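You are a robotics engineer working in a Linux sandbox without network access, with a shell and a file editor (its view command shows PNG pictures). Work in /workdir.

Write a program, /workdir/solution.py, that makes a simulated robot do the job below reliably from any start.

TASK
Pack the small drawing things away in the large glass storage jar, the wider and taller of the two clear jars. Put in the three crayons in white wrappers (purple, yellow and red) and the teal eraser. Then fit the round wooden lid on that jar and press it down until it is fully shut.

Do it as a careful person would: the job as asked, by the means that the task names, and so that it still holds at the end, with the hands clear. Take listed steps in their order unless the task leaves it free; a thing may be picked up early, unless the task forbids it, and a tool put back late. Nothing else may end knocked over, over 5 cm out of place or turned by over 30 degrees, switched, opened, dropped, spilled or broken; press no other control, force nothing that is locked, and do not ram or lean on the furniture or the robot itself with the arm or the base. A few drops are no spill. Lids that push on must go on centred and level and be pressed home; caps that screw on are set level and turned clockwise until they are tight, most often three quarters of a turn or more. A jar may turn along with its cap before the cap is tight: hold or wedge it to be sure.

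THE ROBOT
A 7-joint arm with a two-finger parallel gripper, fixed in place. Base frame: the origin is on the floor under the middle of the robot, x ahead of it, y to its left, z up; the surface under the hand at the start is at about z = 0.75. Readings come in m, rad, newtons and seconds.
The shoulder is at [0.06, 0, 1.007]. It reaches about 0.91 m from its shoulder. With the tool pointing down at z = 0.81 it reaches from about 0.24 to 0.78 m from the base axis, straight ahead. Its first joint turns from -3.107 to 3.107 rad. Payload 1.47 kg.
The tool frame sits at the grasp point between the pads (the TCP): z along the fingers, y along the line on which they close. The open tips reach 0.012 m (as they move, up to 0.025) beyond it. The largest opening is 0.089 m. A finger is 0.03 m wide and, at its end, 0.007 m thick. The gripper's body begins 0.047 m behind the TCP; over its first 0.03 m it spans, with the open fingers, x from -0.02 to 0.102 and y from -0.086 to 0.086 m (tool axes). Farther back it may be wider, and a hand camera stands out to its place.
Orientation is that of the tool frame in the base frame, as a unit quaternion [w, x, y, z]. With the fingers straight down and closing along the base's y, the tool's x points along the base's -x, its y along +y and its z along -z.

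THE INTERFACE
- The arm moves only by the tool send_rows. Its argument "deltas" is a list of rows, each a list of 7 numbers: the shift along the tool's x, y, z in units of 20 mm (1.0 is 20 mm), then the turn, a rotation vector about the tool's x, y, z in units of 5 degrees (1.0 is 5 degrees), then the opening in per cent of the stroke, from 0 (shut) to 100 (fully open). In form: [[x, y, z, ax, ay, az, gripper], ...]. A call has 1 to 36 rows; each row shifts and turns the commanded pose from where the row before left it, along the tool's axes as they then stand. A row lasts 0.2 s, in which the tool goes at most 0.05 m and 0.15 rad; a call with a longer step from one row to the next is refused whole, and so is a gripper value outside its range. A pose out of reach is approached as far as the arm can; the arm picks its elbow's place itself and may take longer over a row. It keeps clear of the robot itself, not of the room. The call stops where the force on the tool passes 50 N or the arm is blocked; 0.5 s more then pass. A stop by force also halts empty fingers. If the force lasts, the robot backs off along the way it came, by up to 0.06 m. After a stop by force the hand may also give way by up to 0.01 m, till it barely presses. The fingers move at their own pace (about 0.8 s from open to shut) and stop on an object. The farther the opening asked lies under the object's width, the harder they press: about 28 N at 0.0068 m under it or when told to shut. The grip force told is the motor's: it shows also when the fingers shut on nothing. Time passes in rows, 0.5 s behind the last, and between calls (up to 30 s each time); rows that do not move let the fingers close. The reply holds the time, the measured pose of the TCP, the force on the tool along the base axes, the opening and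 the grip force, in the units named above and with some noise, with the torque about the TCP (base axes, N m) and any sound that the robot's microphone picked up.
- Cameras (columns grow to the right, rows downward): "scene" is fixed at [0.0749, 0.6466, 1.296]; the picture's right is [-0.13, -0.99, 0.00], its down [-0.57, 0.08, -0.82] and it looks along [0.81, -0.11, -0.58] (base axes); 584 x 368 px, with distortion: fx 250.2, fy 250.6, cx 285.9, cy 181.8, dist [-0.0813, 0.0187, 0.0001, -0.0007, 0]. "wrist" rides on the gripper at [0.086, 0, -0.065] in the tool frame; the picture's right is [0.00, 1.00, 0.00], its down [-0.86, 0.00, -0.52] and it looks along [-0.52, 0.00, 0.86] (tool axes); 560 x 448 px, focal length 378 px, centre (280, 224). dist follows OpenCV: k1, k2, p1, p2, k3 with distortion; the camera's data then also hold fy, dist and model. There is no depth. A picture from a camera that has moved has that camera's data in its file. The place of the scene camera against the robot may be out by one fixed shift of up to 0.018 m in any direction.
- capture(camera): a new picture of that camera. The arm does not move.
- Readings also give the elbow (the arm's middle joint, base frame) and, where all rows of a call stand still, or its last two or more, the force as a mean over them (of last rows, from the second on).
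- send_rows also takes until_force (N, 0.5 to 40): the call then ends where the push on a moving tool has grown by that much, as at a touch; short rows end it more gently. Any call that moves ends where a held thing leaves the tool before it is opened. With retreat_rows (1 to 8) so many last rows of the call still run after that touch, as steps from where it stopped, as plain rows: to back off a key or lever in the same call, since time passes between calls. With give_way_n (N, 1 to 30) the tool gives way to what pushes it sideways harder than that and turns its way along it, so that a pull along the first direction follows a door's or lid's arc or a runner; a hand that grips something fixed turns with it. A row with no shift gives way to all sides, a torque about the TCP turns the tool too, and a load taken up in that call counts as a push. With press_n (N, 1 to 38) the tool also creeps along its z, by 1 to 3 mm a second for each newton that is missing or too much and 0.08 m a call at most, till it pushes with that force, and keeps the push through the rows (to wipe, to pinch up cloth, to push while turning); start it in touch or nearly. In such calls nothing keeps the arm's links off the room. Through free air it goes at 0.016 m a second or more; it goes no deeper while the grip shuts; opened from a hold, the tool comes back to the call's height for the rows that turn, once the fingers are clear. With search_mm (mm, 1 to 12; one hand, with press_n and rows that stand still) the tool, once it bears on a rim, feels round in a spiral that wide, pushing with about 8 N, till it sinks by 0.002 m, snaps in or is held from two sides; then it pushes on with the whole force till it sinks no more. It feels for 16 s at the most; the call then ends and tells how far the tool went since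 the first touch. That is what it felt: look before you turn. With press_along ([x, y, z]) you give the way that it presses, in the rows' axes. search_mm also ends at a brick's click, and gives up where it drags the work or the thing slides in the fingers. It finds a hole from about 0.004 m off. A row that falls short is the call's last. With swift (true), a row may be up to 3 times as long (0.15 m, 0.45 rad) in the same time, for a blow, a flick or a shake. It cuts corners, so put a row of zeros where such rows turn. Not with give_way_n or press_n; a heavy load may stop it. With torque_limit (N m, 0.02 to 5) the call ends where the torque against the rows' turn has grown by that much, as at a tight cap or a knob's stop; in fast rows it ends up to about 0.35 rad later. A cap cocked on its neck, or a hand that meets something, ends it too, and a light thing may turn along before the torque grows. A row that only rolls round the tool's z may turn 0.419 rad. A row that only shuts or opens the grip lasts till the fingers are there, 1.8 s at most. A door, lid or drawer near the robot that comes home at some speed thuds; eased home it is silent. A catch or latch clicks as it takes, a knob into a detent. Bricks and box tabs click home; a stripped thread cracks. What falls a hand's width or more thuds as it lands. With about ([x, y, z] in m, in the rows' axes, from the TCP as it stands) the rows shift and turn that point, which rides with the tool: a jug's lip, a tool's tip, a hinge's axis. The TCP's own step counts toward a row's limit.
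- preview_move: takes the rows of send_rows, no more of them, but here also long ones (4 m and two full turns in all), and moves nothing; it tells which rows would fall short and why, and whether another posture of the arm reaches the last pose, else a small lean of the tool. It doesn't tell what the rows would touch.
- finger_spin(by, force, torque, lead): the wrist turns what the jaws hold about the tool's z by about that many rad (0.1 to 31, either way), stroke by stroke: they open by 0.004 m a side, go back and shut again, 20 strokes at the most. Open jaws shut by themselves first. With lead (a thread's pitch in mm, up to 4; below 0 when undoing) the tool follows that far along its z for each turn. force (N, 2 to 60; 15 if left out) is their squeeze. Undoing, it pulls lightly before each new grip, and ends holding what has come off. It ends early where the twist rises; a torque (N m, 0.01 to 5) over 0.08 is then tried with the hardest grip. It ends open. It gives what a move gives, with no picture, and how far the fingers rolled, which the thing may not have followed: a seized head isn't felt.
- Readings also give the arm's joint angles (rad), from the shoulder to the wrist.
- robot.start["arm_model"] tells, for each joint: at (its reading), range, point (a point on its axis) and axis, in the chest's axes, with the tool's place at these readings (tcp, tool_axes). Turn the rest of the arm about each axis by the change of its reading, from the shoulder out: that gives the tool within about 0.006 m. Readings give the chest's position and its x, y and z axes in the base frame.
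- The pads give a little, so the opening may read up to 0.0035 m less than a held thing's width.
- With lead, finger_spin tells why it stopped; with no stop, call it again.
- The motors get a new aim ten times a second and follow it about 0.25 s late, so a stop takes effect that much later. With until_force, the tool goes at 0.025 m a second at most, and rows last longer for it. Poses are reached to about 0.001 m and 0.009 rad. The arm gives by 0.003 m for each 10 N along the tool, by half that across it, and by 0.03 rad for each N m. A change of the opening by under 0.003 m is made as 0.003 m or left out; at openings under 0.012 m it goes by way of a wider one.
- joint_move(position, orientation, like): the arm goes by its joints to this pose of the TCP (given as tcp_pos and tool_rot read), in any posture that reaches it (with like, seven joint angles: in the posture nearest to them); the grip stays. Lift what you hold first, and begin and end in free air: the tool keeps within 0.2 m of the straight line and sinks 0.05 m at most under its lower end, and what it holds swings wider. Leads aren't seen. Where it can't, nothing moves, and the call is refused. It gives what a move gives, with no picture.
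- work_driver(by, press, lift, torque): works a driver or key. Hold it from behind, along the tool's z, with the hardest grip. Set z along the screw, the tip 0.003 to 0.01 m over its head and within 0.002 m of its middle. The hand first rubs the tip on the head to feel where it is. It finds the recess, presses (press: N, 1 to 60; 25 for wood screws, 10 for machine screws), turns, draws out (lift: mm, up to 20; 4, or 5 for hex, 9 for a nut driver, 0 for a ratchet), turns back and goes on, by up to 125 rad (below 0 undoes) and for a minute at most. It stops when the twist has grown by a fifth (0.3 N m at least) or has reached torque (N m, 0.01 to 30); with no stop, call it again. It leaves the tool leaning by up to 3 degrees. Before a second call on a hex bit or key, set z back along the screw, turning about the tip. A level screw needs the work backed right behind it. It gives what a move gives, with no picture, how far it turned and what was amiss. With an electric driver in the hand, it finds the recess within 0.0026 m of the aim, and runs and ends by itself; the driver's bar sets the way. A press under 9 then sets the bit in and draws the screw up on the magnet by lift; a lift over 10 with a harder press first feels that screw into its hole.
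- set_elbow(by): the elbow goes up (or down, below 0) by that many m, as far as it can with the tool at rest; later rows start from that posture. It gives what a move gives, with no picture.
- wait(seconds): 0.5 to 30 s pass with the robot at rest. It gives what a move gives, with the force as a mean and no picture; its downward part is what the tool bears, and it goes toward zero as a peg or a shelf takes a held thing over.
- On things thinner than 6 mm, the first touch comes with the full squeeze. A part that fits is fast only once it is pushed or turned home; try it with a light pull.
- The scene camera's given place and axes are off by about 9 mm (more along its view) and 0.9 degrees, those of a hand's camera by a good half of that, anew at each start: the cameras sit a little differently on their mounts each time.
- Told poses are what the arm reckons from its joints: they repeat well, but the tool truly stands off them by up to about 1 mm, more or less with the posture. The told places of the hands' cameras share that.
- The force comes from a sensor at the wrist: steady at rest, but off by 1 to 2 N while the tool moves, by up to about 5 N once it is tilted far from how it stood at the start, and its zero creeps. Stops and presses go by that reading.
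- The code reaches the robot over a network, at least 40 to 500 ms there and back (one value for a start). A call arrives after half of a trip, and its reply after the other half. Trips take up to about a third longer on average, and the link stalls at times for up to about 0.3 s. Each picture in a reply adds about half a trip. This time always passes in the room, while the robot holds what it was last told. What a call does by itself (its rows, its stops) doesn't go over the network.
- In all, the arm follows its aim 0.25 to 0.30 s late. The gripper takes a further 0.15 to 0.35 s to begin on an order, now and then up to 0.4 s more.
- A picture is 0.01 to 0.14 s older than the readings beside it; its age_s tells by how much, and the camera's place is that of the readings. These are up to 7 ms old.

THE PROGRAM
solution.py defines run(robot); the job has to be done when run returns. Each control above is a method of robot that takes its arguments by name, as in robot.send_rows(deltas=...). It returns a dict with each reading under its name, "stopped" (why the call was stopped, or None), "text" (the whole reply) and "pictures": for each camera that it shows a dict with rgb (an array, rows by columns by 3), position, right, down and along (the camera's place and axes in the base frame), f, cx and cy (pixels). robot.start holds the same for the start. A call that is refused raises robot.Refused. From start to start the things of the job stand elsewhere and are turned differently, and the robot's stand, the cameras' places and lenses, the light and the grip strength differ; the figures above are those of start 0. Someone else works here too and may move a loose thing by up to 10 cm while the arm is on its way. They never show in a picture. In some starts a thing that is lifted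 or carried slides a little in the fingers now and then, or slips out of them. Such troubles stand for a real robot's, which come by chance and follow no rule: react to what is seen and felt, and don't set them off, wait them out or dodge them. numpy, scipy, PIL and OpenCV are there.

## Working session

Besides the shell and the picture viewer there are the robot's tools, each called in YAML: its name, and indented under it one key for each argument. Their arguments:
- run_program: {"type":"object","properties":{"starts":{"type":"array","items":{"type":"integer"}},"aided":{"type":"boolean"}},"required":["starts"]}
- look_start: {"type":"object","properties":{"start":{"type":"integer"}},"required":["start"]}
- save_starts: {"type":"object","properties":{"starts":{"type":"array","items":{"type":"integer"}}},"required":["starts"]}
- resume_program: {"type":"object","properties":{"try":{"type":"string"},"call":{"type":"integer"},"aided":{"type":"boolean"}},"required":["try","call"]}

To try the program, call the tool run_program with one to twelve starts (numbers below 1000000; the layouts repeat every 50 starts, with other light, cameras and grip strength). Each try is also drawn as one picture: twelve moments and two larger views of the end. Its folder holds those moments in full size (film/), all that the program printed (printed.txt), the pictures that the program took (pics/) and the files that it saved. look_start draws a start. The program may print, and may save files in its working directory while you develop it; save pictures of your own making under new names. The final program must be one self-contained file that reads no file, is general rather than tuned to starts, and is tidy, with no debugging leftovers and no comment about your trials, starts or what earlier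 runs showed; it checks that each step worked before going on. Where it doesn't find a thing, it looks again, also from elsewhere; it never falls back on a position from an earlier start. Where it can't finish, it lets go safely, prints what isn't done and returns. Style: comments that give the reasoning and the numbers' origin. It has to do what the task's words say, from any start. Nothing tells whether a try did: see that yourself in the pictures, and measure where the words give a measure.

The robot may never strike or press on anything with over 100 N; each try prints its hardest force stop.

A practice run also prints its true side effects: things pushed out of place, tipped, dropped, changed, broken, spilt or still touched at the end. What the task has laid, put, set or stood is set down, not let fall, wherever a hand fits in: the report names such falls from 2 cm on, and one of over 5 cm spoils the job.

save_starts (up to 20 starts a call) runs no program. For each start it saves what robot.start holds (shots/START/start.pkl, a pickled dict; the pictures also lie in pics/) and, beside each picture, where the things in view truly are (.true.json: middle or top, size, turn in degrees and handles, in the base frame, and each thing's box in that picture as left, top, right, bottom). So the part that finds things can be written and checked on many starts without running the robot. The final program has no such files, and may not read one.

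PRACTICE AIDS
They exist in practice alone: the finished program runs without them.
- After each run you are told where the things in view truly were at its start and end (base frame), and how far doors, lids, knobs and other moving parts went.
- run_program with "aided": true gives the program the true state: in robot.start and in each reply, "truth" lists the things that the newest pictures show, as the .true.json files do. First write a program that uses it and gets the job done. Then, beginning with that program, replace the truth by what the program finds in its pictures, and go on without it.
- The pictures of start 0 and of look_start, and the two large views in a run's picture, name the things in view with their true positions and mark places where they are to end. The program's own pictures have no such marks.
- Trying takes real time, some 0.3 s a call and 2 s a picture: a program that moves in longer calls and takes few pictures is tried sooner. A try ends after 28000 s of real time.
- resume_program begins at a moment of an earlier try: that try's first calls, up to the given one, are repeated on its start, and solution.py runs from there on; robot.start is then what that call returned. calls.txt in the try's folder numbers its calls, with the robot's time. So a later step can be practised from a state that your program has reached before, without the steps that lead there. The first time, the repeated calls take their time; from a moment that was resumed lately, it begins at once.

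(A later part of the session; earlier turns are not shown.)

run_program:
  starts: [15,0]
  aided: true

```text
start 15: the program ran to its end; ended at 305 s after 190 calls; force stops 0; side effects: none; picture: runs/021_start15/film.png
truly, at the start (base frame, m): crayon middle [0.431, 0.301, 0.754], turned -52.0 degrees; glass storage jar middle [0.504, 0.381, 0.832], turned 65.0 degrees; crayon middle [0.449, 0.524, 0.754], turned -172.0 degrees; eraser middle [0.245, 0.639, 0.756], turned 6.0 degrees; lid middle [0.537, 0.226, 0.763], turned 135.0 degrees; brass hook middle [0.6, 0.568, 0.899], turned to 80.0 degrees (shut 0.0, open 80.0); blue paintbrush middle [0.73, 0.366, 0.852], turned -5.0 degrees
truly, at the end (base frame, m): crayon middle [0.507, 0.395, 0.774], turned -4.0 degrees; glass storage jar middle [0.505, 0.382, 0.832], turned 65.0 degrees; crayon middle [0.501, 0.39, 0.764], turned 28.0 degrees; eraser middle [0.512, 0.376, 0.768], turned 36.0 degrees; lid middle [0.505, 0.384, 0.917], turned 171.0 degrees; wooden paint box lid middle [0.627, 0.577, 0.837], turned to 112.0 degrees (shut 0.0, open 112.0); yellow paintbrush middle [0.78, 0.37, 0.852], turned 115.0 degrees; glass jar middle [0.697, 0.477, 0.802], turned 135.0 degrees; brush pot middle [0.757, 0.354, 0.805], turned 135.0 degrees; bamboo slats middle [0.515, 0.658, 0.763], turned to 100.2 degrees (shut 100.0, open 0.0); bamboo slats middle [0.517, 0.655, 0.756], turned to 57.9 degrees (shut 58.0, open 0.0); bamboo slats middle [0.505, 0.667, 0.762], turned to 47.8 degrees (shut 48.0, open 0.0); bamboo slats middle [0.502, 0.67, 0.751], turned to -0.0 degrees (shut 30.0, open 0.0); bamboo slats middle [0.494, 0.678, 0.756], turned to -8.8 degrees (shut -9.0,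 open 0.0); bamboo slats middle [0.482, 0.69, 0.754], turned to -17.0 degrees (shut -17.0, open 0.0); wooden paint box middle [0.69, 0.655, 0.765], turned 141.0 degrees
truly, parts that move: brass hook turns from 0 (shut) to 80 (open) degrees: 80 at the start, 80 to 80 on the way, 80 at the end; wooden paint box lid turns from 0 (shut) to 112 (open) degrees: 112 at the start, 112 to 112 on the way, 112 at the end; bamboo slats turns from 100 (shut) to 0 (open) degrees: 100.2 at the start, 100.2 to 100.2 on the way, 100.2 at the end; bamboo slats turns from 48 (shut) to 0 (open) degrees: 47.8 at the start, 47.8 to 47.8 on the way, 47.8 at the end; bamboo slats turns from 58 (shut) to 0 (open) degrees: 57.9 at the start, 57.9 to 57.9 on the way, 57.9 at the end; bamboo slats turns from 30 (shut) to 0 (open) degrees: -0 at the start, -0 to -0 on the way, -0 at the end; bamboo slats turns from -9 (shut) to 0 (open) degrees: -8.8 at the start, -8.8 to -8.8 on the way, -8.8 at the end; bamboo slats turns from -17 (shut) to 0 (open) degrees: -17 at the start, -17 to -17 on the way, -17 at the end
purple crayon: not seen to land, but not on the table, so it is taken to be in the jar
done: all four things are in the jar, and it is shut

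start 0: the program ran to its end; ended at 294 s after 170 calls; force stops 0; side effects: none; picture: runs/021_start0/film.png
truly, at the start (base frame, m): crayon middle [0.363, 0.521, 0.754], turned -15.0 degrees; glass storage jar middle [0.695, 0.258, 0.832], turned 48.0 degrees; crayon middle [0.281, 0.588, 0.754], turned 14.0 degrees; crayon middle [0.363, 0.315, 0.754], turned 62.0 degrees; eraser middle [0.473, 0.397, 0.756], turned 29.0 degrees
truly, at the end (base frame, m): glass storage jar middle [0.695, 0.258, 0.832], turned 48.0 degrees; crayon middle [0.7, 0.251, 0.765], turned 32.0 degrees; crayon middle [0.697, 0.262, 0.767], turned 170.0 degrees; eraser middle [0.691, 0.279, 0.77], turned 12.0 degrees; lid middle [0.694, 0.259, 0.917], turned 150.0 degrees; blue paintbrush middle [0.801, 0.295, 0.852], turned -5.0 degrees; green paintbrush middle [0.83, 0.253, 0.851], turned -126.0 degrees; yellow paintbrush middle [0.851, 0.299, 0.852], turned 115.0 degrees; brush pot middle [0.827, 0.283, 0.805], turned 135.0 degrees; glass jar middle [0.767, 0.407, 0.802], turned 135.0 degrees; wooden paint box lid middle [0.697, 0.506, 0.837], turned to 112.0 degrees (shut 0.0, open 112.0); masking tape middle [0.948, 0.17, 0.762], turned 135.0 degrees; water mist bottle trigger middle [1.048, 0.07, 0.93], turned to -0.0 degrees (shut 0.0, open 20.0)
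truly, parts that move: wooden paint box lid turns from 0 (shut) to 112 (open) degrees: 112 at the start, 112 to 112 on the way, 112 at the end; brass hook turns from 0 (shut) to 80 (open) degrees: 80 at the start, 80 to 80 on the way, 80 at the end; water mist bottle trigger turns from 0 (shut) to 20 (open) degrees: -0 at the start, -0 to -0 on the way, -0 at the end; bamboo slats turns from 100 (shut) to 0 (open) degrees: 100.2 at the start, 100.2 to 100.2 on the way, 100.2 at the end; bamboo slats turns from 58 (shut) to 0 (open) degrees: 57.9 at the start, 57.9 to 57.9 on the way, 57.9 at the end; bamboo slats turns from 48 (shut) to 0 (open) degrees: 47.8 at the start, 47.8 to 47.8 on the way, 47.8 at the end; bamboo slats turns from 30 (shut) to 0 (open) degrees: -0 at the start, -0 to -0 on the way, -0 at the end; bamboo slats turns from 30 (shut) to 0 (open) degrees: 2.3 at the start, 2.3 to 2.3 on the way, 2.3 at the end
done: all four things are in the jar, and it is shut
```

```bash
cd /workdir; ls; ls runs | tail -8; cat runs/021_start15/notes.txt | head -150
```

```text
dev
dev_old_016
dev_old_020
pics
runs
shots
solution.py
start0
v
016_start20
016_start21
017_start6
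018_start6
019_start6
020_start20
021_start0
021_start15
[10] cal 6 0.0001 [ 0.0016  0.0017  0.0001  0.002  -0.0001 -0.0073]
[16] cal 15 0.0002 [ 0.001   0.002  -0.      0.0025  0.0008 -0.0074]
[16] jar [0.5055 0.3814 0.75  ] [0.5049 0.3818 0.75  ] 0.754 6.400
[16] enter purple [(0.91, array([0.433 , 0.2985, 5.3606])), (0.95, array([0.4321, 0.3001, 5.3681])), (0.95, array([0.4309, 0.3016, 5.3756]))]
[16] enter yellow [(1.0, array([0.4516, 0.5243, 3.2737])), (1.0, array([0.4502, 0.5245, 3.2737]))]
[16] enter red [(0.99, array([0.3184, 0.5896, 1.2941])), (1.0, array([0.3184, 0.5899, 1.2941]))]
[16] enter teal [(0.93, array([0.2468, 0.6401, 0.1073])), (0.94, array([0.2469, 0.6398, 0.1119]))]
[16] enter lid [0.539  0.2261 0.775 ] 1.000
[16] plan plan_grasp 0.462
[16] grasp purple [ 0.    0.   -0.72  0.    0.25] [ 0.3354  0.1208 -0.0411  1.7135  0.6675  1.6054 -2.0203]
[19] jar watch [-0.     -0.0005  0.    ] 0.927 3.198
[19] sight purple [0.4313 0.3011 5.3756] 0.995 0.0080
[23] jar watch [-0.0375 -0.0608  0.    ] 0.452 2.813
[23] sight purple [0.4316 0.301  5.3831] 0.995 0.0080
[25] down [ 0.0004 -0.0003  0.0005] [-0.5, -0.4, 0.3]
[26] grip 0.0080 27.800 [-0.9, -0.1, 0.1]
[27] plan plan_drop 1.767
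[31] jar match over 0.832 2.862
[32] lower [ 0.     -0.0002 -0.0007]
[34] jar match inside 0.608 2.840
[37] gained 0.0
[48] enter purple []
[48] enter lid [0.539  0.2262 0.775 ] 1.000
[60] enter purple []
[60] enter lid [0.5386 0.2265 0.775 ] 1.000
[60] PRINT purple crayon: not seen to land, but not on the table, so it is taken to be in the jar
[60] plan plan_grasp 0.551
[60] grasp yellow [ 0.    0.   -0.72  0.    0.25] [ 1.1866  0.2332 -0.0611  1.6626 -0.7307  0.949   1.3467]
[63] jar watch [ 0.0005 -0.0006  0.    ] 0.719 2.237
[63] sight yellow [0.4502 0.5238 3.2662] 0.845 0.0080
[67] jar watch [ 0.0005 -0.0009  0.    ] 0.745 1.000
[67] sight yellow [0.4511 0.5237 3.2737] 0.915 0.0080
[69] down [-0.0003  0.0001  0.0002] [-0.3, 0.6, 0.4]
[70] grip 0.0080 27.800 [-0.3, 0.6, 0.4]
[71] plan plan_drop 1.767
[75] jar match over 0.845 2.763
[76] lower [ 0.0006  0.0003 -0.0005]
[78] jar match inside 0.639 2.837
[81] gained 128.94824
[82] plan plan_grasp 1.537
[82] grasp red [ 3.1416  0.     -0.6     0.      0.25  ] [ 1.1232  0.0718  0.011   1.9029  0.1637  0.5792 -0.2704]
[86] jar watch [-0.0119  0.0982  0.    ] 0.156 1.710
[86] sight red [0.3184 0.589  1.2941] 0.973 0.0080
[90] jar watch [-0.0834  0.0752  0.    ] 0.381 0.332
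[90] sight red [0.3195 0.5886 1.3016] 0.918 0.0080
[92] down [ 0.0008 -0.0008  0.0003] [-0.7, 0.1, 0.3]
[93] grip 0.0080 28.500 [-0.6, 0.0, 0.5]
[94] plan plan_drop 2.315
[98] jar match over 0.862 1.935
[99] lower [0.0003 0.0012 0.0006]
[101] jar match inside 0.803 2.405
[104] gained 76.02734
[105] plan plan_grasp 0.707
[105] grasp teal [ 3.1416  0.     -0.72    0.      0.25  ] [ 1.5972  0.5306 -0.0786  1.2029 -0.6913  1.3447  1.5582]
[109] jar watch [ 0.0006 -0.0008  0.    ] 0.841 1.587
[109] sight teal [0.2464 0.6405 0.1171] 0.875 0.0220
[113] jar watch [-0.0756  0.0779  0.    ] 0.213 0.349
[113] sight teal [0.2448 0.639  0.0923] 0.967 0.0220
[115] down [ 0.0006  0.0006 -0.0004] [-0.3, 0.7, 1.9]
[116] grip 0.0220 27.300 [0.0, 1.1, 2.5]
[117] plan plan_drop 2.222
[121] jar match over 0.765 3.200
[122] lower [0.0003 0.0005 0.0001]
[124] jar match inside 0.748 2.976
[127] gained 839.5127
[132] jar watch [ 0.0004 -0.0005  0.    ] 0.845 3.200
[132] sight lid [0.5389 0.2264 0.775 ] 1.000 (np.float64(0.10101658413388077), np.float64(45.36776525692861))
[132] plan plan_push 4.520
[132] push [0.5389 0.2264 0.775 ] [-0.0783 -0.0366  0.    ] (0, 0.05, 0) [ 0.4411  0.4523  0.0001  1.1433 -0.0001  1.5459  0.004 ]
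[138] lid face 178 1.0
[147] jar watch [ 0.0004 -0.0003  0.    ] 0.875 2.100
[147] sight lid [0.4618 0.1902 0.775 ] 1.000 (np.float64(0.021165403449219), np.float64(45.45926237006594))
[147] pinch [0.     0.     0.0562] 65.459 [-0.6562 -0.5655  0.154   2.6804  1.5897  1.697   2.5894]
[152] at lid [-0.0009 -0.0003 -0.0013] [-4.1, -2.4, 2.5] [-0.552  0.775  0.218  2.45   1.618  1.421  1.492]
[153] grip 0.0256 28.100 [-8.5, -7.2, 7.3]
[156] flange 1.0 0.42760018
[156] in jaws None 1
[156] plan plan_hinge 1.059
[159] in jaws None 1
[159] jar match beside 0.667 1.202
[163]    stopped: stopped in row 11: the force on the tool changed by as much as was asked; the commanded po
[163] hinge 60.000 [ 0.0002  0.0003 -0.0013] [-1.6, 0.0, 1.6] [-0.279  0.436  0.595  1.991  1.218  1.126  2.433]
[172] lid on jar [-0.      0.0023  0.181 ] 1.000
[172] plan plan_press 0.0000
[177] lid face 141 1.0
[179]    stopped: stopped in row 10: the force on the tool changed by as much as was asked; the commanded po
[179] feel [ 0.0002 -0.      0.0018] [0.1, -0.4, 0.9]
[180] press 12 [0.0011 0.0002 0.0014] [-2.4, -2.8, 11.3] False
[181] press 20 [0.0013 0.001  0.0003] [-4.2, -4.2, 20.3] False
[182] press 28 [0.0015 0.0011 0.0003] [-6.0, -5.4, 27.9] False
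[183] press 38 [0.0023 0.0018 0.0003] [-9.1, -7.6, 38.7] False
[187]     heard: snap
[189]    stopped: stopped in row 11: the force on the tool changed by as much as was asked; the commanded po
[189] feel [ 0.0003 -0.      0.0003] [-0.2, -0.3, 0.5]
[191] PRINT done: all four things are in the jar, and it is shut
```

```bash
cd /workdir; cat dev/job.py
```

```text
# ---------------------------------------------------------------- the job

class Job:
    def __init__(self, robot):
        self.arm = Arm(robot)
        self.desk = Desk(self.arm)
        self.way_back = None    # for what the jaws hold: the Way to where it lay, the opening, and a pose clear of it
        self.undone = [f"the {item.name} is not in the jar" for item in ITEMS] + ["the jar is not shut"]

    def do(self):
        self.desk.survey()
        outcomes = [self.pack(item) for item in ITEMS]
        if all(outcomes) and self.shut():
            self.undone.pop()

    def let_go(self):
        """Sets down what the jaws hold where it came from, and lifts the hand clear."""
        arm = self.arm
        if arm.loaded:
            way, opening, clear = self.way_back
            arm.swing(way)
            arm.go(way.poses[1:-1], 0.02)
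            arm.glide(way.poses[-1:], 0.004, until_force=4)
            arm.grip(opening)
            arm.glide([clear], 0.01)
        arm.rise()

    def recover(self, name, trouble):
        print(f"{name}: {trouble}; trying again")
        self.let_go()

    def check_hold(self):
        if not self.arm.loaded:
            raise Trouble("it slipped out of the fingers")

    # ---- the small things

    def pack(self, item):
        """Gets an item into the jar. False if it is known to be outside."""
        desk, tried, lifted = self.desk, [], False
        for _ in range(10):
            try:
                desk.settle_doubt()
                if not desk.seek_item(item):
                    break
                held = self.pick(item, tried)
                lifted = True
                if self.put_in(item, held):
                    self.undone.remove(f"the {item.name} is not in the jar")
                    return True
            except Trouble as trouble:
                self.recover(item.name, trouble)
        if not lifted or item in desk.lying:
            return False
        # It left the fingers unseen and is nowhere on the table; the other things may hide it in the jar.
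        print(f"{item.name}: not seen to land, but not on the table, so it is taken to be in the jar")
        self.undone.remove(f"the {item.name} is not in the jar")
        return True

    def approach(self, item, tried):
        """Brings the fingers 0.07 m over the item, looking from above and from there. Gives the Way and the Grasp."""
        arm, desk = self.arm, self.desk

        def grasp_as_seen():
            """The planned style of grasp on the item as it shows now; None if that takes a new plan."""
            grasp = grasp_at(desk.sight_item(item), style)
            (place, tool), (planned, planned_tool) = grasp.poses[-1], way.poses[-1]
            near = apart(place, planned) < 0.025 and np.linalg.norm(rotation_between(tool, planned_tool)) < 0.25
            clear = clearance(placed(hand_points(grasp.opening), grasp.poses[-1]), desk.posts()) > 0.003
            return grasp if near and clear else None

        for _ in range(4):
            way, style = plan_grasp(arm, desk.lying[item], desk.posts(), desk.neighbours(item), tried)
            note("grasp", item.colour, np.array(style), way.joints)
            arm.rise()
            arm.grip(STROKE)
            arm.swing(way)
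            grasp = grasp_as_seen()
            if grasp:
                arm.grip(grasp.opening)
                arm.go(grasp.poses[:1])
                grasp = grasp_as_seen()
            if grasp:
                tried.append(style)
                return Way([way.poses[0], *grasp.poses], way.joints), grasp
        raise Trouble("it does not stay in one place")

    def pick(self, item, tried):
        """Takes the item; gives points on it in the tool frame."""
        arm = self.arm
        way, grasp = self.approach(item, tried)
        _, near, down = way.poses
        arm.grip(grasp.opening)
        arm.go([near], within=0.001)
        if arm.glide([down], 0.005, until_force=5):
            arm.shift(0.0015 * UP)      # off what they met, so that they do not drag it as they close
        note("down", arm.place - down[0], arm.now["wrist_force"])
        arm.grip(0)
        note("grip", arm.opening, arm.now["grasp_force"], arm.now["wrist_force"])
        if not arm.holds(item.width, item.height):
            arm.grip(grasp.opening)
            raise Trouble("the fingers missed it")
        self.way_back = way, grasp.opening, near
        del self.desk.lying[item]
        return grasp.held

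    def put_in(self, item, held):
        """Lowers the held item into the jar and lets go. True if it is then seen on the jar's floor."""
        arm, desk = self.arm, self.desk
        opening = arm.opening + 0.012
        arm.glide(self.way_back[0].poses[1::-1], 0.025)
        for _ in range(4):
            self.check_hold()
            desk.settle_doubt()
            way = plan_drop(arm, held, opening, desk.jar)
            high, near, inside = way.poses
            arm.swing(way)
            arm.go([near])
            self.check_hold()
            if not desk.jar_shows(arm.look(), "over"):
                continue
            arm.glide([inside], 0.005, until_force=3)
            note("lower", arm.place - inside[0])
            before = arm.look()
            self.check_hold()
            # What is in the jar may stop it a little early; the rim would stop it 0.06 m early or more.
            if arm.place[2] - inside[0][2] > 0.04:
                desk.jar_in_doubt = True
                raise Trouble("it catches on the rim")
            if desk.jar_shows(before, "inside"):
                arm.grip(opening)
                gained = colour_gained(before, arm.look(), desk.jar, item.colour)
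                note("gained", gained)
                arm.go([near, high], within=0.005)
                return gained > 15      # a crayon's butt alone shows 40 mm2
            arm.go([near, high], within=0.005)
        raise Trouble("the jar does not stay in one place")

    # ---- the lid

    def shut(self):
        """Works the lid from wherever it is found, one step for each look, until it is home."""
        desk, pushes, nudges = self.desk, [], 0
        for _ in range(20):
            try:
                desk.settle_doubt()
                lid = desk.lid_on_jar() if desk.lid is None else None
                if lid is None:
                    self.bring_lid(pushes)
                elif self.press(lid):
                    return True
                else:
                    # Where its offset is too small to tell the way, the next nudge comes from another side.
                    self.nudge(2.1 * nudges)
                    nudges += 1
            except Trouble as trouble:
                self.recover("lid", trouble)
        return False

    def bring_lid(self, pushes):
        """Takes the lid to the jar if it can be pinched where it lies, or else pushes it toward the edge."""
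        arm, desk = self.arm, self.desk
        view = desk.sight_lid()
        pinch = plan_pinch(arm, desk.lid, desk.edge, desk.jar)
        if pinch:
            self.pinch(pinch[0])
            self.lay_on(pinch[0].middle)
        else:
            way, push = plan_push(arm, desk.lid, desk.edge, desk.jar, view, pushes)
            pushes.append(push)
            self.slide(way, push, desk.lid)
            desk.lid = push.end

    def slide(self, way, push, lid):
        arm = self.arm
        _, above, behind, end = way.poses
        note("push", push.start, push.end - push.start, push[2:], way.joints)
        arm.swing(way)
        arm.grip(push.opening)
        arm.go([above], within=0.001)
        self.desk.check_lid(lid)
        if arm.glide([behind], 0.005, until_force=4):
            raise Trouble("the fingers came down on something")
        blocked = arm.glide([end], 0.005, until_force=6)        # the lid slides at about 1 N
        if not blocked:
            arm.go([end], 0.005, within=0.0015)
        back = 0.006 * unit(behind[0] - end[0])
        arm.shift(back, back + 0.04 * UP, step=0.01)
        if blocked:
            raise Trouble("something is in its way")

    def pinch(self, pinch):
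        """Takes the overhanging lid by its faces and lifts it."""
        arm = self.arm
        high, back, grip = pinch.way.poses
        note("pinch", pinch.middle, np.degrees(angle_of(grip[1][:, 2])), pinch.way.joints)
        arm.swing(pinch.way)
        arm.grip(PINCH_OPENING)
        arm.go([back], 0.02, within=0.001)
        arm.glide([grip], 0.004, until_force=4)
        note("at lid", arm.place - grip[0], arm.now["wrist_force"], arm.joints)
        if apart(arm.place, grip[0]) < 0.005:
            arm.grip(0)
        note("grip", arm.opening, arm.now["grasp_force"], arm.now["wrist_force"])
        if not arm.holds(LID_HEIGHT):
            arm.grip(PINCH_OPENING)
            raise Trouble("the fingers missed it")
        over = at_height(pinch.lift[-1][0], high[0][2]), high[1]
        self.way_back = Way([over, *pinch.lift[::-1]], pinch.way.joints), PINCH_OPENING, back
        self.desk.lid = None
        arm.go(pinch.lift[1:], 0.015, within=0.004)
        self.check_hold()

    def lay_on(self, middle):
        """Sets the held lid's far edge on the rim and draws the fingers out, so that it sinks into the mouth."""
        arm, desk = self.arm, self.desk

        def measure(view, before):
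            """The lid may have slid in the fingers."""
            found = lid_in_jaws(view, arm.pose, side)
            note("in jaws", found, side)
            return before if found is None else found

        view = arm.look()
        side = flange_side(view, arm.pose, middle)
        middle = measure(view, middle)
        way, heading = plan_hinge(arm, arm.pose, arm.joints, middle, side, desk.jar)
        arm.go(way.poses[1:-1], 0.02)
        view = arm.look()
        self.check_hold()
        middle = measure(view, middle)
        view.hide(placed(lid_points(middle), arm.pose))
        if not desk.jar_shows(view, "beside"):
            raise Trouble("the jar does not show where it stood")

        place, tool = hinge_poses(desk.jar, middle, heading, side)[-1]
        arm.go([(place + 0.015 * UP, tool)], 0.01, within=0.0007)
        touched = arm.glide([(place - 0.006 * UP, tool)], 0.002, until_force=2)
        note("hinge", np.degrees(heading - arm.bearing(desk.jar)), arm.place - place, arm.now["wrist_force"], arm.joints)
        self.check_hold()
        # The plug would meet the rim 10 mm sooner than the flange does.
        if not touched or arm.place[2] - place[2] > 0.004:
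            arm.shift(0.04 * UP, step=0.01)
            desk.jar_in_doubt = True
            raise Trouble("it does not meet the rim where it should")
        # The hand rises by nearly as much as the lower finger drops, so the lid stays on that finger.
        arm.jaws = LID_HEIGHT + 0.005
        arm.shift(0.002 * side * tool[:, 1])
        arm.pause(3)
        arm.shift(-0.036 * level(heading), step=0.002)

    def feel_lid(self, home):
        """Lowers the shut fingers on the lid; gives how much higher than home they touch."""
        place, tool = home
        self.arm.go([(place + 0.015 * UP, tool)], 0.01, within=0.001)
        if not self.arm.glide([(place - 0.005 * UP, tool)], 0.002, until_force=3):
            raise Trouble("the fingers do not find it on the jar")
        note("feel", self.arm.place - place, self.arm.now["wrist_force"])
        return self.arm.place[2] - place[2]

    def press(self, lid):
        """Presses the lid home. False, and no press, if it does not lie centred and level in the mouth."""
        arm = self.arm
        if apart(lid, self.desk.jar) > 0.005:       # the plug has 3 mm of play
            return False
        way = plan_press(arm, lid)
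        _, near, home = way.poses
        arm.swing(way)
        arm.grip(0)
        arm.go([near])
        self.desk.check_lid(lid)
        height = self.feel_lid(home)
        if height > 0.0042:     # in the mouth it stands 2 mm high; with its plug on the rim, 5 mm or more
            return False
        # No harder than it takes, but one step more after the snap, so that it is all the way home.
        arm.snapped, down = False, (-arm.tool[2]).tolist()
        for force in (12, 20, 28, 38):
            was_home = arm.snapped
            arm.pause(5, press_n=force, press_along=down)
            note("press", force, arm.place - home[0], arm.now["wrist_force"], arm.snapped)
            if was_home:
                break
        if not arm.snapped:
            arm.shift(-0.0025 * UP, step=0.001)     # 8 N more, at the arm's 0.3 mm a newton
            arm.pause(3)
        arm.shift(0.02 * UP, step=0.01)
        after = self.feel_lid(home)
        arm.shift(0.03 * UP, step=0.01)
        # Home, it is 2 mm lower than before; one that was home already neither snaps nor sinks.
        if not (arm.snapped and after < 0.002) and after > max(height - 0.001, 0.0005):
            raise Trouble("it does not go home")
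        return True

    def nudge(self, askew):
        """Centres a lid that rests on the rim. Laying it on may have shifted the jar, so both are measured anew."""
        self.desk.locate_jar()
        lid = self.desk.lid_on_jar()
        if lid is None:
            raise Trouble("it is no longer on the jar")
        way, push = plan_nudge(self.arm, lid, self.desk.jar, askew if apart(lid, self.desk.jar) < 0.005 else 0)
        self.slide(way, push, lid)


def run(robot):
    job = Job(robot)
    for step in (job.do, job.let_go):
        try:
            step()
        except Trouble as trouble:
            print(f"stopped: {trouble}")
    print("not done: " + "; ".join(job.undone) if job.undone else "done: all four things are in the jar, and it is shut")
```

```bash
cd /workdir; cat dev/geo.py dev/view.py dev/jar.py dev/items.py
```

```text
"""Packs three crayons and an eraser into the large glass jar, fits its wooden lid and presses it shut.

Everything is found with the wrist camera, whose mount is first calibrated on the table's paint stains.
The small things are taken by one end with a leaning hand, so that they hang down when the hand is
turned over the jar, and are let go as deep inside as the hand fits.
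The lid (0.100 m across) is wider than the jaws open (0.089 m). So it is slid part way over the table's
edge, taken by its faces, laid on the jar far side first, and pressed home with shut fingers.

Lengths are in m, angles in rad and forces in N, in the base frame, unless said otherwise.
A pose is a pair (place of the TCP, matrix whose columns are the tool's axes).
"""
import collections
import functools
import itertools

import cv2
import numpy as np
from scipy.optimize import least_squares, minimize
from scipy.spatial.transform import Rotation

# From the robot's description.
TABLE = 0.75
STROKE = 0.089
FINGER = 0.015      # half a finger's width
REACH = 0.92
CAMERA_PLACE = np.array([0.086, 0.0, -0.065])
CAMERA_AXES = np.array([[0.0, 1.0, 0.0], [-0.8552, 0.0, -0.5182], [-0.5182, 0.0, 0.8552]]).T

# The things' sizes. The lid is a wooden flange as wide as the jar, on a plug with a grey gasket.
JAR_RADIUS, JAR_HEIGHT, JAR_WALL = 0.050, 0.164, 0.003
LID_RADIUS, PLUG_RADIUS, FLANGE, PLUG = 0.050, 0.0455, 0.015, 0.010
LID_HEIGHT = FLANGE + PLUG
RIM = TABLE + JAR_HEIGHT
Item = collections.namedtuple("Item", "colour name length width height")
ITEMS = [Item("purple", "purple crayon", 0.092, 0.008, 0.008), Item("yellow", "yellow crayon", 0.092, 0.008, 0.008),
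         Item("red", "red crayon", 0.092, 0.008, 0.008), Item("teal", "teal eraser", 0.062, 0.022, 0.012)]

# The things' colours as log(red / green) and log(blue / green), less the same of the table top.
# Such ratios do not change with the light's strength or the camera's colour cast.
COLOURS = {"purple": (0.21, 0.41), "red": (0.69, 0.0), "yellow": (0.15, -0.51), "teal": (-0.58, 0.06),
           "wood": (0.20, -0.38)}
WHITE = np.array([0.04, 0.0])

UP = np.array([0.0, 0.0, 1.0])


class Trouble(Exception):
    """A step went wrong in a way that a fresh attempt may mend."""


def unit(vector):
    return np.asarray(vector, float) / np.linalg.norm(vector)


def turn(rotation_vector):
    return Rotation.from_rotvec(np.asarray(rotation_vector, float)).as_matrix()


def level(angle):
    """The level unit vector(s) at this angle from the base's x."""
    return np.stack([np.cos(angle), np.sin(angle), np.zeros_like(angle, dtype=float)], -1)


def angle_of(vector):
    return np.arctan2(vector[1], vector[0])


def wrap(angle):
    return (angle + np.pi) % (2 * np.pi) - np.pi


def at_height(place, z):
    return np.r_[place[:2], z]


def apart(a, b):
    """The distance between places as seen from above."""
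    return np.linalg.norm(a[..., :2] - b[..., :2], axis=-1)


def tip_reach(opening):
    """How far the finger tips stand out beyond the TCP: 0.012 m open, 0.025 m shut, on an arc."""
    return 0.025 - 0.013 * (opening / STROKE) ** 2
# ---------------------------------------------------------------- pictures

def sample(image, pixels):
    """Bilinear samples of an image at an array of (column, row) places; 0 outside it."""
    flat = np.asarray(pixels, np.float32).reshape(-1, 2)
    padded = np.zeros((-(-len(flat) // 1024) * 1024, 2), np.float32)     # remap takes no very long rows
    padded[:len(flat)] = flat
    out = cv2.remap(image, padded.reshape(-1, 1024, 2), None, cv2.INTER_LINEAR, borderMode=cv2.BORDER_CONSTANT)
    return out.reshape(len(padded), -1)[:len(flat)].reshape(pixels.shape[:-1] + image.shape[2:])


class Camera:
    """What all views of the wrist camera share, learnt from the first ones."""

    def __init__(self):
        self.mount = np.zeros(6)    # the error of its told pose: a shift and a rotation vector in its own axes
        self.cast = None            # the table top's colour ratios


class View:
    """A picture of the wrist camera. `tone` holds for each pixel the log of the brightness and the two
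    colour ratios, all less the table's; `free` is 0 where the fingers or their load hide the scene."""

    def __init__(self, picture, opening, camera):
        self.camera = camera
        self.told_place = np.array(picture["position"], float)
        self.told_axes = Rotation.from_matrix(np.c_[picture["right"], picture["down"], picture["along"]]).as_matrix()
        self.f, self.centre = picture["f"], np.array([picture["cx"] - 0.5, picture["cy"] - 0.5])

        self.log = np.log(picture["rgb"].astype(np.float32) + 8)    # the 8 keeps the grain of dark pixels small
        red, green, blue = np.moveaxis(cv2.GaussianBlur(self.log, (0, 0), 0.7), -1, 0)
        tone = np.dstack([(red + green + blue) / 3, red - green, blue - green])
        table = np.median(tone[tone[..., 0] > np.percentile(tone[..., 0], 75) - 0.5], 0)    # most of the bright part
        if camera.cast is None:
            camera.cast = table[1:]
        self.tone = tone - np.r_[table[0], camera.cast].astype(np.float32)

        self.free = np.zeros(self.log.shape[:2], np.float32)
        self.free[3:-3, 3:-3] = 1
        for side in (-1, 1):
            finger = np.array([[x, side * (opening / 2 + y), tip_reach(opening) + z] for x in (-0.017, 0.017)
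                               for y, z in ((-0.003, 0.002), (0.010, 0.002), (-0.003, -0.055), (0.03, -0.055))])
            self.hide(self.told_place + (finger - CAMERA_PLACE) @ CAMERA_AXES @ self.told_axes.T)

    @property
    def place(self):
        return self.told_place + self.told_axes @ self.camera.mount[:3]

    @property
    def axes(self):
        return self.told_axes @ turn(self.camera.mount[3:])

    def project(self, points):
        local = (points - self.place) @ self.axes
        return self.f * local[..., :2] / np.maximum(local[..., 2:], 1e-3) + self.centre

    def on_plane(self, pixels, z):
        """Where the rays of these pixels meet the level plane at z."""
        flat = (pixels - self.centre) / self.f
        rays = np.concatenate([flat, np.ones_like(flat[..., :1])], -1) @ self.axes.T
        return self.place + rays * ((z - self.place[2]) / np.minimum(rays[..., 2:], -1e-3))

    def at(self, image, points):
        """The values of an image of this view where these points show."""
        return sample(image, self.project(points))

    def sees(self, points):
        return self.at(self.free, points) > 0.99

    def hide(self, points):
        """Leaves out what a convex body with these corners covers."""
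        cv2.fillConvexPoly(self.free, cv2.convexHull(np.round(self.project(points)).astype(np.int32)), 0)

    def likeness(self, colour):
        """For each pixel, 0 to 1: how fully it shows this colour. Very dark pixels have no sure colour."""
        wanted = np.array(COLOURS[colour], np.float32)
        share = self.tone[..., 1:] @ wanted / (wanted @ wanted)
        stray = np.abs(self.tone[..., 1:] @ (wanted[::-1] * np.float32([1, -1]))) / (wanted @ wanted)
        lit = np.clip((self.tone[..., 0] + 1.7) / 0.4, 0, 1)
        return np.clip(share, 0, 1) * np.exp(-(stray / 0.35) ** 2) * lit * self.free

    def clutter(self, points):
        """The share, 0 to 1, of these points of the table that does not look bare. Pale stains and
        shadows count little; the mat, tools and the like count fully."""
        if not len(points):
            return 0.0
        tone = self.at(self.tone, at_table(points))
        odd = np.maximum(np.linalg.norm(tone[..., 1:], axis=-1) / 0.15, -tone[..., 0] / 0.5)
        return np.mean(np.clip(odd - 1, 0, 1) * self.sees(at_table(points)))

    def drops(self, image, points, across, span):
        """On a line through each point, `span` either way along `across`: where the image falls most
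        steeply, and by how much it falls from end to end (0 if the line is not all in view)."""
        offsets = np.linspace(-span, span, 41)
        lines = points[:, None] + across[:, None] * offsets[:, None]
        profile = self.at(image, lines)
        slope = profile[:, :-4] - profile[:, 4:]
        weights = np.clip(slope - 0.5 * slope.max(1, keepdims=True), 0, None) + 1e-9
        depth = (profile[:, :8].mean(1) - profile[:, -8:].mean(1)) * self.sees(lines).all(1)
        return weights @ offsets[2:-2] / weights.sum(1), depth


def at_table(points):
    return points * [1, 1, 0] + TABLE * UP


def table_map(view, step, margin):
    """The fine detail of the table top as seen from above, `step` m a cell, to 0.4 m round the camera.
    Also gives the cells that have `margin` cells of bright table all round them, and each cell's place."""
    low, high = np.round((view.place[:2] - 0.4) / step), np.round((view.place[:2] + 0.4) / step)
    x, y = np.meshgrid(np.arange(low[0], high[0]) * step, np.arange(low[1], high[1]) * step)
    cells = np.stack([x, y, np.full_like(x, TABLE)], -1)
    pixels = view.project(cells)
    colours = sample(view.log, pixels)
    usable = ((sample(view.free, pixels) > 0.99) & (apart(cells, view.place) < 0.4)
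              & (colours.mean(-1) > np.percentile(view.log.mean(-1), 75) - 0.9))
    usable = cv2.erode(usable.astype(np.uint8), np.ones((2 * margin + 1,) * 2), borderValue=0) > 0
    return cv2.GaussianBlur(colours, (0, 0), 1.0) - cv2.GaussianBlur(colours, (0, 0), 5), usable, cells


def peak_of(fit):
    """The (column, row) of a correlation's peak to a fraction of a cell; None if it is weak or a ridge."""
    _, best, _, (u, v) = cv2.minMaxLoc(fit)
    if best < 0.6 or not (0 < u < fit.shape[1] - 1 and 0 < v < fit.shape[0] - 1):
        return None
    patch = fit[v - 1:v + 2, u - 1:u + 2].astype(float)
    slope = np.array([patch[1, 2] - patch[1, 0], patch[2, 1] - patch[0, 1]]) / 2
    cross = (patch[2, 2] + patch[0, 0] - patch[0, 2] - patch[2, 0]) / 4
    bend = -np.array([[patch[1, 2] + patch[1, 0] - 2 * best, cross], [cross, patch[2, 1] + patch[0, 1] - 2 * best]])
    return None if np.linalg.eigvalsh(bend)[0] < 0.04 else np.array([u, v]) + np.linalg.solve(bend, slope)


def table_matches(views):
    """For pairs of views, the pixels at which they show the same patches of the table's stains."""
    # Patches of 33 mm are sought 18 mm round: twice what the mount's told error does at 0.45 m.
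    step, half, slack = 0.001, 16, 18
    maps = [(view, *table_map(view, step, half + 4)) for view in views]
    for (a, detail_a, usable_a, cells_a), (b, detail_b, usable_b, cells_b) in itertools.combinations(maps, 2):
        di, dj = np.round((cells_a[0, 0, :2] - cells_b[0, 0, :2]) / step).astype(int)
        here, there = [], []
        for j, i in np.argwhere(usable_a[::28, ::28]) * 28:
            m, n, r = j + dj, i + di, half + slack
            if not (r <= m < usable_b.shape[0] - r and r <= n < usable_b.shape[1] - r and usable_b[m, n]):
                continue
            patch = detail_a[j - half:j + half + 1, i - half:i + half + 1]
            peak = peak_of(cv2.matchTemplate(detail_b[m - r:m + r + 1, n - r:n + r + 1], patch, cv2.TM_CCOEFF_NORMED))
            if peak is not None:
                here.append(cells_a[j, i])
                there.append(cells_b[m, n] + np.r_[(peak - slack) * step, 0])
        if here:
            yield a, a.project(np.array(here)), b, b.project(np.array(there))


def calibrate(camera, views):
    """Sets the camera's mount so that the stains fall on the same places of the table from every view."""
    matches = list(table_matches(views))
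    if not matches:
        return
    spread = np.array([0.005] * 3 + [0.009] * 3)    # the mount's error, as the robot's description gives it

    def misfit(trial, scale):
        camera.mount = trial * spread
        gaps = [(a.on_plane(in_a, TABLE) - b.on_plane(in_b, TABLE))[:, :2].ravel() for a, in_a, b, in_b in matches]
        return np.r_[np.concatenate(gaps) / scale, 0.5 * trial]

    # Ever narrower robust fits shed the matches on things that stand above the table.
    trial = camera.mount / spread
    for scale in (0.003, 0.001, 0.0004):
        trial = least_squares(misfit, trial, loss="cauchy", args=(scale,)).x
    camera.mount = trial * spread
    note("cal", len(matches), np.median(np.abs(misfit(trial, 1)[:-6])), camera.mount)
# ---------------------------------------------------------------- finding the jar
# Clear glass shows only as faint steps in brightness along its outline. So the outline of a cylinder of
# the large jar's size is laid into the views at many places; the small jar does not fit it.

def jar_outline(view, centres, n):
    """Pixels on the outline of a jar at each of `centres`, in four parts of n: its two sides and the near
    arcs of its foot and its rim. Also gives the normals toward the brighter side, where less glass
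    is in the way: outside the jar, and through its mouth."""
    towards = view.place[:2] - centres[:, :2]
    bearing = np.arctan2(towards[:, 1], towards[:, 0])[:, None]
    graze = np.arccos(np.clip(JAR_RADIUS / np.linalg.norm(towards, axis=1), 0, 0.9))[:, None]
    sweep, flat = np.linspace(-1, 1, n), np.zeros(n)
    out = level(bearing + graze * np.r_[flat - 1, flat + 1, 0.8 * sweep, 0.8 * sweep])
    height = JAR_HEIGHT * np.r_[0.52 + 0.42 * sweep, 0.52 + 0.42 * sweep, flat + 0.001, flat + 1]
    radius = JAR_RADIUS - np.r_[flat, flat, flat + 0.001, flat + JAR_WALL]     # the foot is rounded
    points = centres[:, None] + radius[:, None] * out + height[:, None] * UP
    along = np.where(np.arange(4 * n)[:, None] < 2 * n, UP, np.cross(UP, out))
    brighter = out * np.r_[np.ones(3 * n), -np.ones(n)][:, None]
    pixels = view.project(points)
    tangent = view.project(points + 0.001 * along) - pixels
    normal = tangent[..., ::-1] * [1, -1] / (np.linalg.norm(tangent, axis=-1, keepdims=True) + 1e-9)
    normal *= np.sign(np.sum(normal * (view.project(points + 0.001 * brighter) - pixels), -1, keepdims=True))
    return pixels, normal


def slope_field(view, blur):
    """For each pixel the slope of the log brightness, and whether glass could show there (not on the dark floor)."""
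    grey = cv2.GaussianBlur(view.log.mean(-1), (0, 0), blur)
    lit = cv2.erode(grey, np.ones((5, 5))) > np.percentile(grey, 75) - 1.2
    return np.dstack([cv2.Sobel(grey, cv2.CV_32F, 1, 0) / 8, cv2.Sobel(grey, cv2.CV_32F, 0, 1) / 8, view.free * lit])


def outline_fit(views, fields, centres, n, floor=0.008):
    """For a jar at each of `centres`: how much of its outline the views bear out, and how much they show.
    A slope counts by its direction alone once it is well over `floor` (the grain), so that the strong
    edges of other things weigh no more than the glass's faint ones."""
    parts = np.repeat([1, 1, 0.7, 0.5], n) / n      # the arcs are less distinct than the sides
    votes = shown = 0
    for view, field in zip(views, fields):
        pixels, normal = jar_outline(view, centres, n)
        values = sample(field, pixels)
        slope, weight = values[..., :2], values[..., 2]
        agreement = np.sum(slope * normal, -1) ** 3 / (np.sum(slope ** 2, -1) + floor ** 2) ** 1.5
        votes, shown = votes + (agreement * weight) @ parts, shown + weight @ parts
    return votes, shown


def disc(centre, radius, step):
    """A level grid of points within `radius` of `centre`."""
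    ticks = np.arange(-radius, radius + 1e-6, step)
    points = centre + np.stack([*np.meshgrid(ticks, ticks), np.zeros((len(ticks),) * 2)], -1).reshape(-1, 3)
    return points[apart(points, centre) <= radius + 1e-6]


def search_jar(views, centres):
    """The likeliest of these places for the jar, refined; the share of its outline that fits there;
    and how much of the outline shows (3.2 for each view that has all of it)."""
    fields = [slope_field(view, 1.8) for view in views]
    votes, shown = np.concatenate([outline_fit(views, fields, part, 12)
                                   for part in np.array_split(centres, 1 + len(centres) // 4000)], 1)
    centre = centres[np.argmax(votes / np.sqrt(shown + 2))]     # a scrap of outline may fit by chance
    for blur, floor in ((2.0, 0.008), (1.0, 0.03)):
        centre = refine_jar(views, [slope_field(view, blur) for view in views], centre, floor)
    votes, shown = outline_fit(views, fields, centre[None], 40)
    return centre, votes[0] / max(shown[0], 1e-6), shown[0]


def refine_jar(views, fields, centre, floor):
    def misfit(shift_mm):
        return -outline_fit(views, fields, centre[None] + np.r_[shift_mm, 0] / 1000, 40, floor)[0][0]

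    options = {"initial_simplex": [[0, 0], [2, 0], [0, 2]], "xatol": 0.03, "fatol": 1}
    return centre + np.r_[minimize(misfit, [0, 0], method="Nelder-Mead", options=options).x, 0] / 1000


def jar_match(view, centre):
    """The share of the jar's outline that fits within 4 mm of `centre`, and how much of it shows."""
    votes, shown = outline_fit([view], [slope_field(view, 1.8)], disc(centre, 0.004, 0.001), 24)
    return np.max(votes / np.maximum(shown, 0.3)), shown.mean()


def through_jar(view, jar, points):
    """Which points of the table this view has behind or under the jar's lower half, where its contents lie."""
    rise = (view.place - points) / (view.place[2] - TABLE)
    return np.min([apart(points + height * rise, jar) for height in np.linspace(0, 0.08, 9)], 0) < JAR_RADIUS
# ---------------------------------------------------------------- finding the crayons and the eraser
# The table is full of stains in their colours, so each is known by its whole pattern, not by colour alone.

Sighting = collections.namedtuple("Sighting", "sure item lie view")     # lie: x, y, yaw
SURE = 0.58     # the things score 0.65 to 1; paint tubes and stains stay under 0.55


def probe(view, image, lies, z, xs, ys):
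    """Samples of an image on a grid (xs along, ys across, in mm) laid at each (x, y, yaw) of `lies`."""
    along = level(lies[:, 2])[:, None, None]
    grid = along * np.array(xs)[:, None] + np.cross(UP, along) * np.array(ys)[:, None, None]
    return view.at(image, np.c_[lies[:, :2], np.full(len(lies), z)][:, None, None] + grid / 1000)


def crayon_cues(view, paint, lies, item):
    """A crayon runs from -46 to 46 mm: coloured butt to -41, white wrapper to 28 (printed in the
    middle), coloured point. Each cue is about 1 where a crayon lies so, and about 0 where none does."""
    z = TABLE + 0.6 * item.height
    tone = probe(view, view.tone, lies, z, (-37, -31, -25, 10, 17, 24), (-2, 0, 2, -6.5, 6.5))
    wrapper = tone[:, :3].mean(1)
    ridge = np.clip((wrapper[:, None, :, 0] - tone[:, 3:, :, 0]) / 0.25, -1, 1.3).reshape(-1, 4, 3).mean(2)
    white = np.exp(-(np.linalg.norm(wrapper[..., 1:] - WHITE, axis=-1) / 0.12) ** 2).mean(1)
    point = probe(view, paint, lies, z, (30.5, 33, 36, 39), (-1, 1)).mean((1, 2))
    butt = probe(view, paint, lies, z, (-44.5, -43), (-1.5, 1.5)).mean((1, 2))
    beside = probe(view, paint, lies, z, (33, 38, 43), (-6.5, 6.5)).mean((1, 2))
    bright = np.minimum(1, 1.3 + np.median(wrapper[..., 0], axis=1))
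    return np.c_[ridge, white, point / 0.8, 0.35 + butt, 1.2 - beside, bright]


def eraser_cues(view, paint, lies, item):
    """The eraser runs from -31 to 31 mm: teal sleeve to 7 (printed along the middle), then bare white
    rubber, which differs from the table mainly by the shadow round it."""
    top, half = TABLE + item.height, 500 * item.width

    def outside(image, xs, ys):
        # The outline is the top's edge on the far side and the foot's on the near side.
        return np.minimum(probe(view, image, lies, top, xs, ys), probe(view, image, lies, TABLE, xs, ys))

    sleeve, rubber, inner, outer = (-27, -20, -12, -4, 4), (12, 20, 27), (2 - half, half - 2), (-2 - half, half + 2)
    teal = probe(view, paint, lies, top, sleeve, inner).mean(2) / 0.8
    beside = outside(paint, sleeve, outer).mean((1, 2))
    ends = np.maximum(outside(paint, (-33,), inner), probe(view, paint, lies, top, (10,), inner)).mean((1, 2))
    tone = probe(view, view.tone, lies, top, rubber, (3 - half, half - 3))
    white = np.exp(-(np.linalg.norm(tone[..., 1:] - WHITE, axis=-1) / 0.15) ** 2).mean((1, 2))
    ridge = np.clip((tone[..., 0] - outside(view.tone, rubber, outer)[..., 0]) / 0.2, -1, 1).mean((1, 2))
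    return np.c_[teal, 1 - beside, 1 - ends, white, 0.3 + 0.7 * ridge]


def spine(item, lie, n=9):
    """Points along the middle line of an item's top."""
    return at_height(lie, TABLE + item.height) + np.linspace(-0.5, 0.5, n)[:, None] * item.length * level(lie[2])


def fit_item(view, item):
    """The likeliest lie of an item on the table, as a Sighting that is as sure as its weakest cue."""
    # The search starts from spots of the item's colour, of size `spot`, which lie `lever` ahead of its middle.
    cues, lever, spot = (eraser_cues, -0.012, 0.005) if item.colour == "teal" else (crayon_cues, 0.034, 0.0015)
    paint = view.likeness(item.colour)

    def merit(lies):
        values = cues(view, paint, lies, item)
        return values.mean(1) + 0.5 * values.min(1)

    width = spot * view.f / (view.place[2] - TABLE)
    spots = cv2.GaussianBlur(paint, (0, 0), width) - cv2.GaussianBlur(paint, (0, 0), 3 * width)
    pixels = np.argwhere(spots > 0.12)[np.argsort(-spots[spots > 0.12]), ::-1]
    seeds = view.on_plane(pixels.astype(float), TABLE + item.height)
    seeds = seeds[np.sort(np.unique(np.round(seeds[:, :2] / 0.0025), axis=0, return_index=True)[1])]
    seeds = seeds[np.linalg.norm(seeds[:, :2], axis=1) < REACH][:500]
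    if not len(seeds):
        return Sighting(0.0, item, None, view)

    # Each seed is tried at 90 yaws, and the dozen best climb in ever finer steps.
    yaws = np.tile(np.radians(np.arange(0, 360, 4.0)), len(seeds))
    lies = np.c_[(np.repeat(seeds, 90, 0) - lever * level(yaws))[:, :2], yaws]
    rough = merit(lies).reshape(-1, 90)
    steps = np.array(list(itertools.product((0, -1, 1), repeat=3))) * [0.001, 0.001, 0.03]
    found = []
    for seed in np.argsort(-rough.max(1))[:12]:
        lie = lies[seed * 90 + rough[seed].argmax()]
        for size in (2, 2, 1, 1, 1, 0.5, 0.5, 0.25, 0.25):
            lie = lie + size * steps[merit(lie + size * steps).argmax()]
        found.append(lie)
    best = found[merit(np.array(found)).argmax()]
    return Sighting(float(cues(view, paint, best[None], item).min()), item, best, view)


def find_item(view, item):
    """An item as it lies flat or, where that does not fit, on its narrow side, as an eraser may after a fall."""
    seen = fit_item(view, item)
    if seen.sure < SURE and item.width != item.height:
        upright = fit_item(view, item._replace(width=item.height, height=item.width))
        if upright.sure > seen.sure and view.sees(spine(upright.item, upright.lie)).all():
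            return upright
    return seen


def colour_gained(before, after, jar, colour):
    """The area, in mm2, over which a colour has turned up on the jar's floor between two views from one pose."""
    gained = after.likeness(colour) - cv2.dilate(before.likeness(colour), np.ones((5, 5))) > 0.3
    floor = disc(jar + 0.01 * UP, JAR_RADIUS + 0.01, 0.001)     # a little wider, for what leans on the wall
    return after.at((gained * before.free).astype(np.float32), floor).sum()
```

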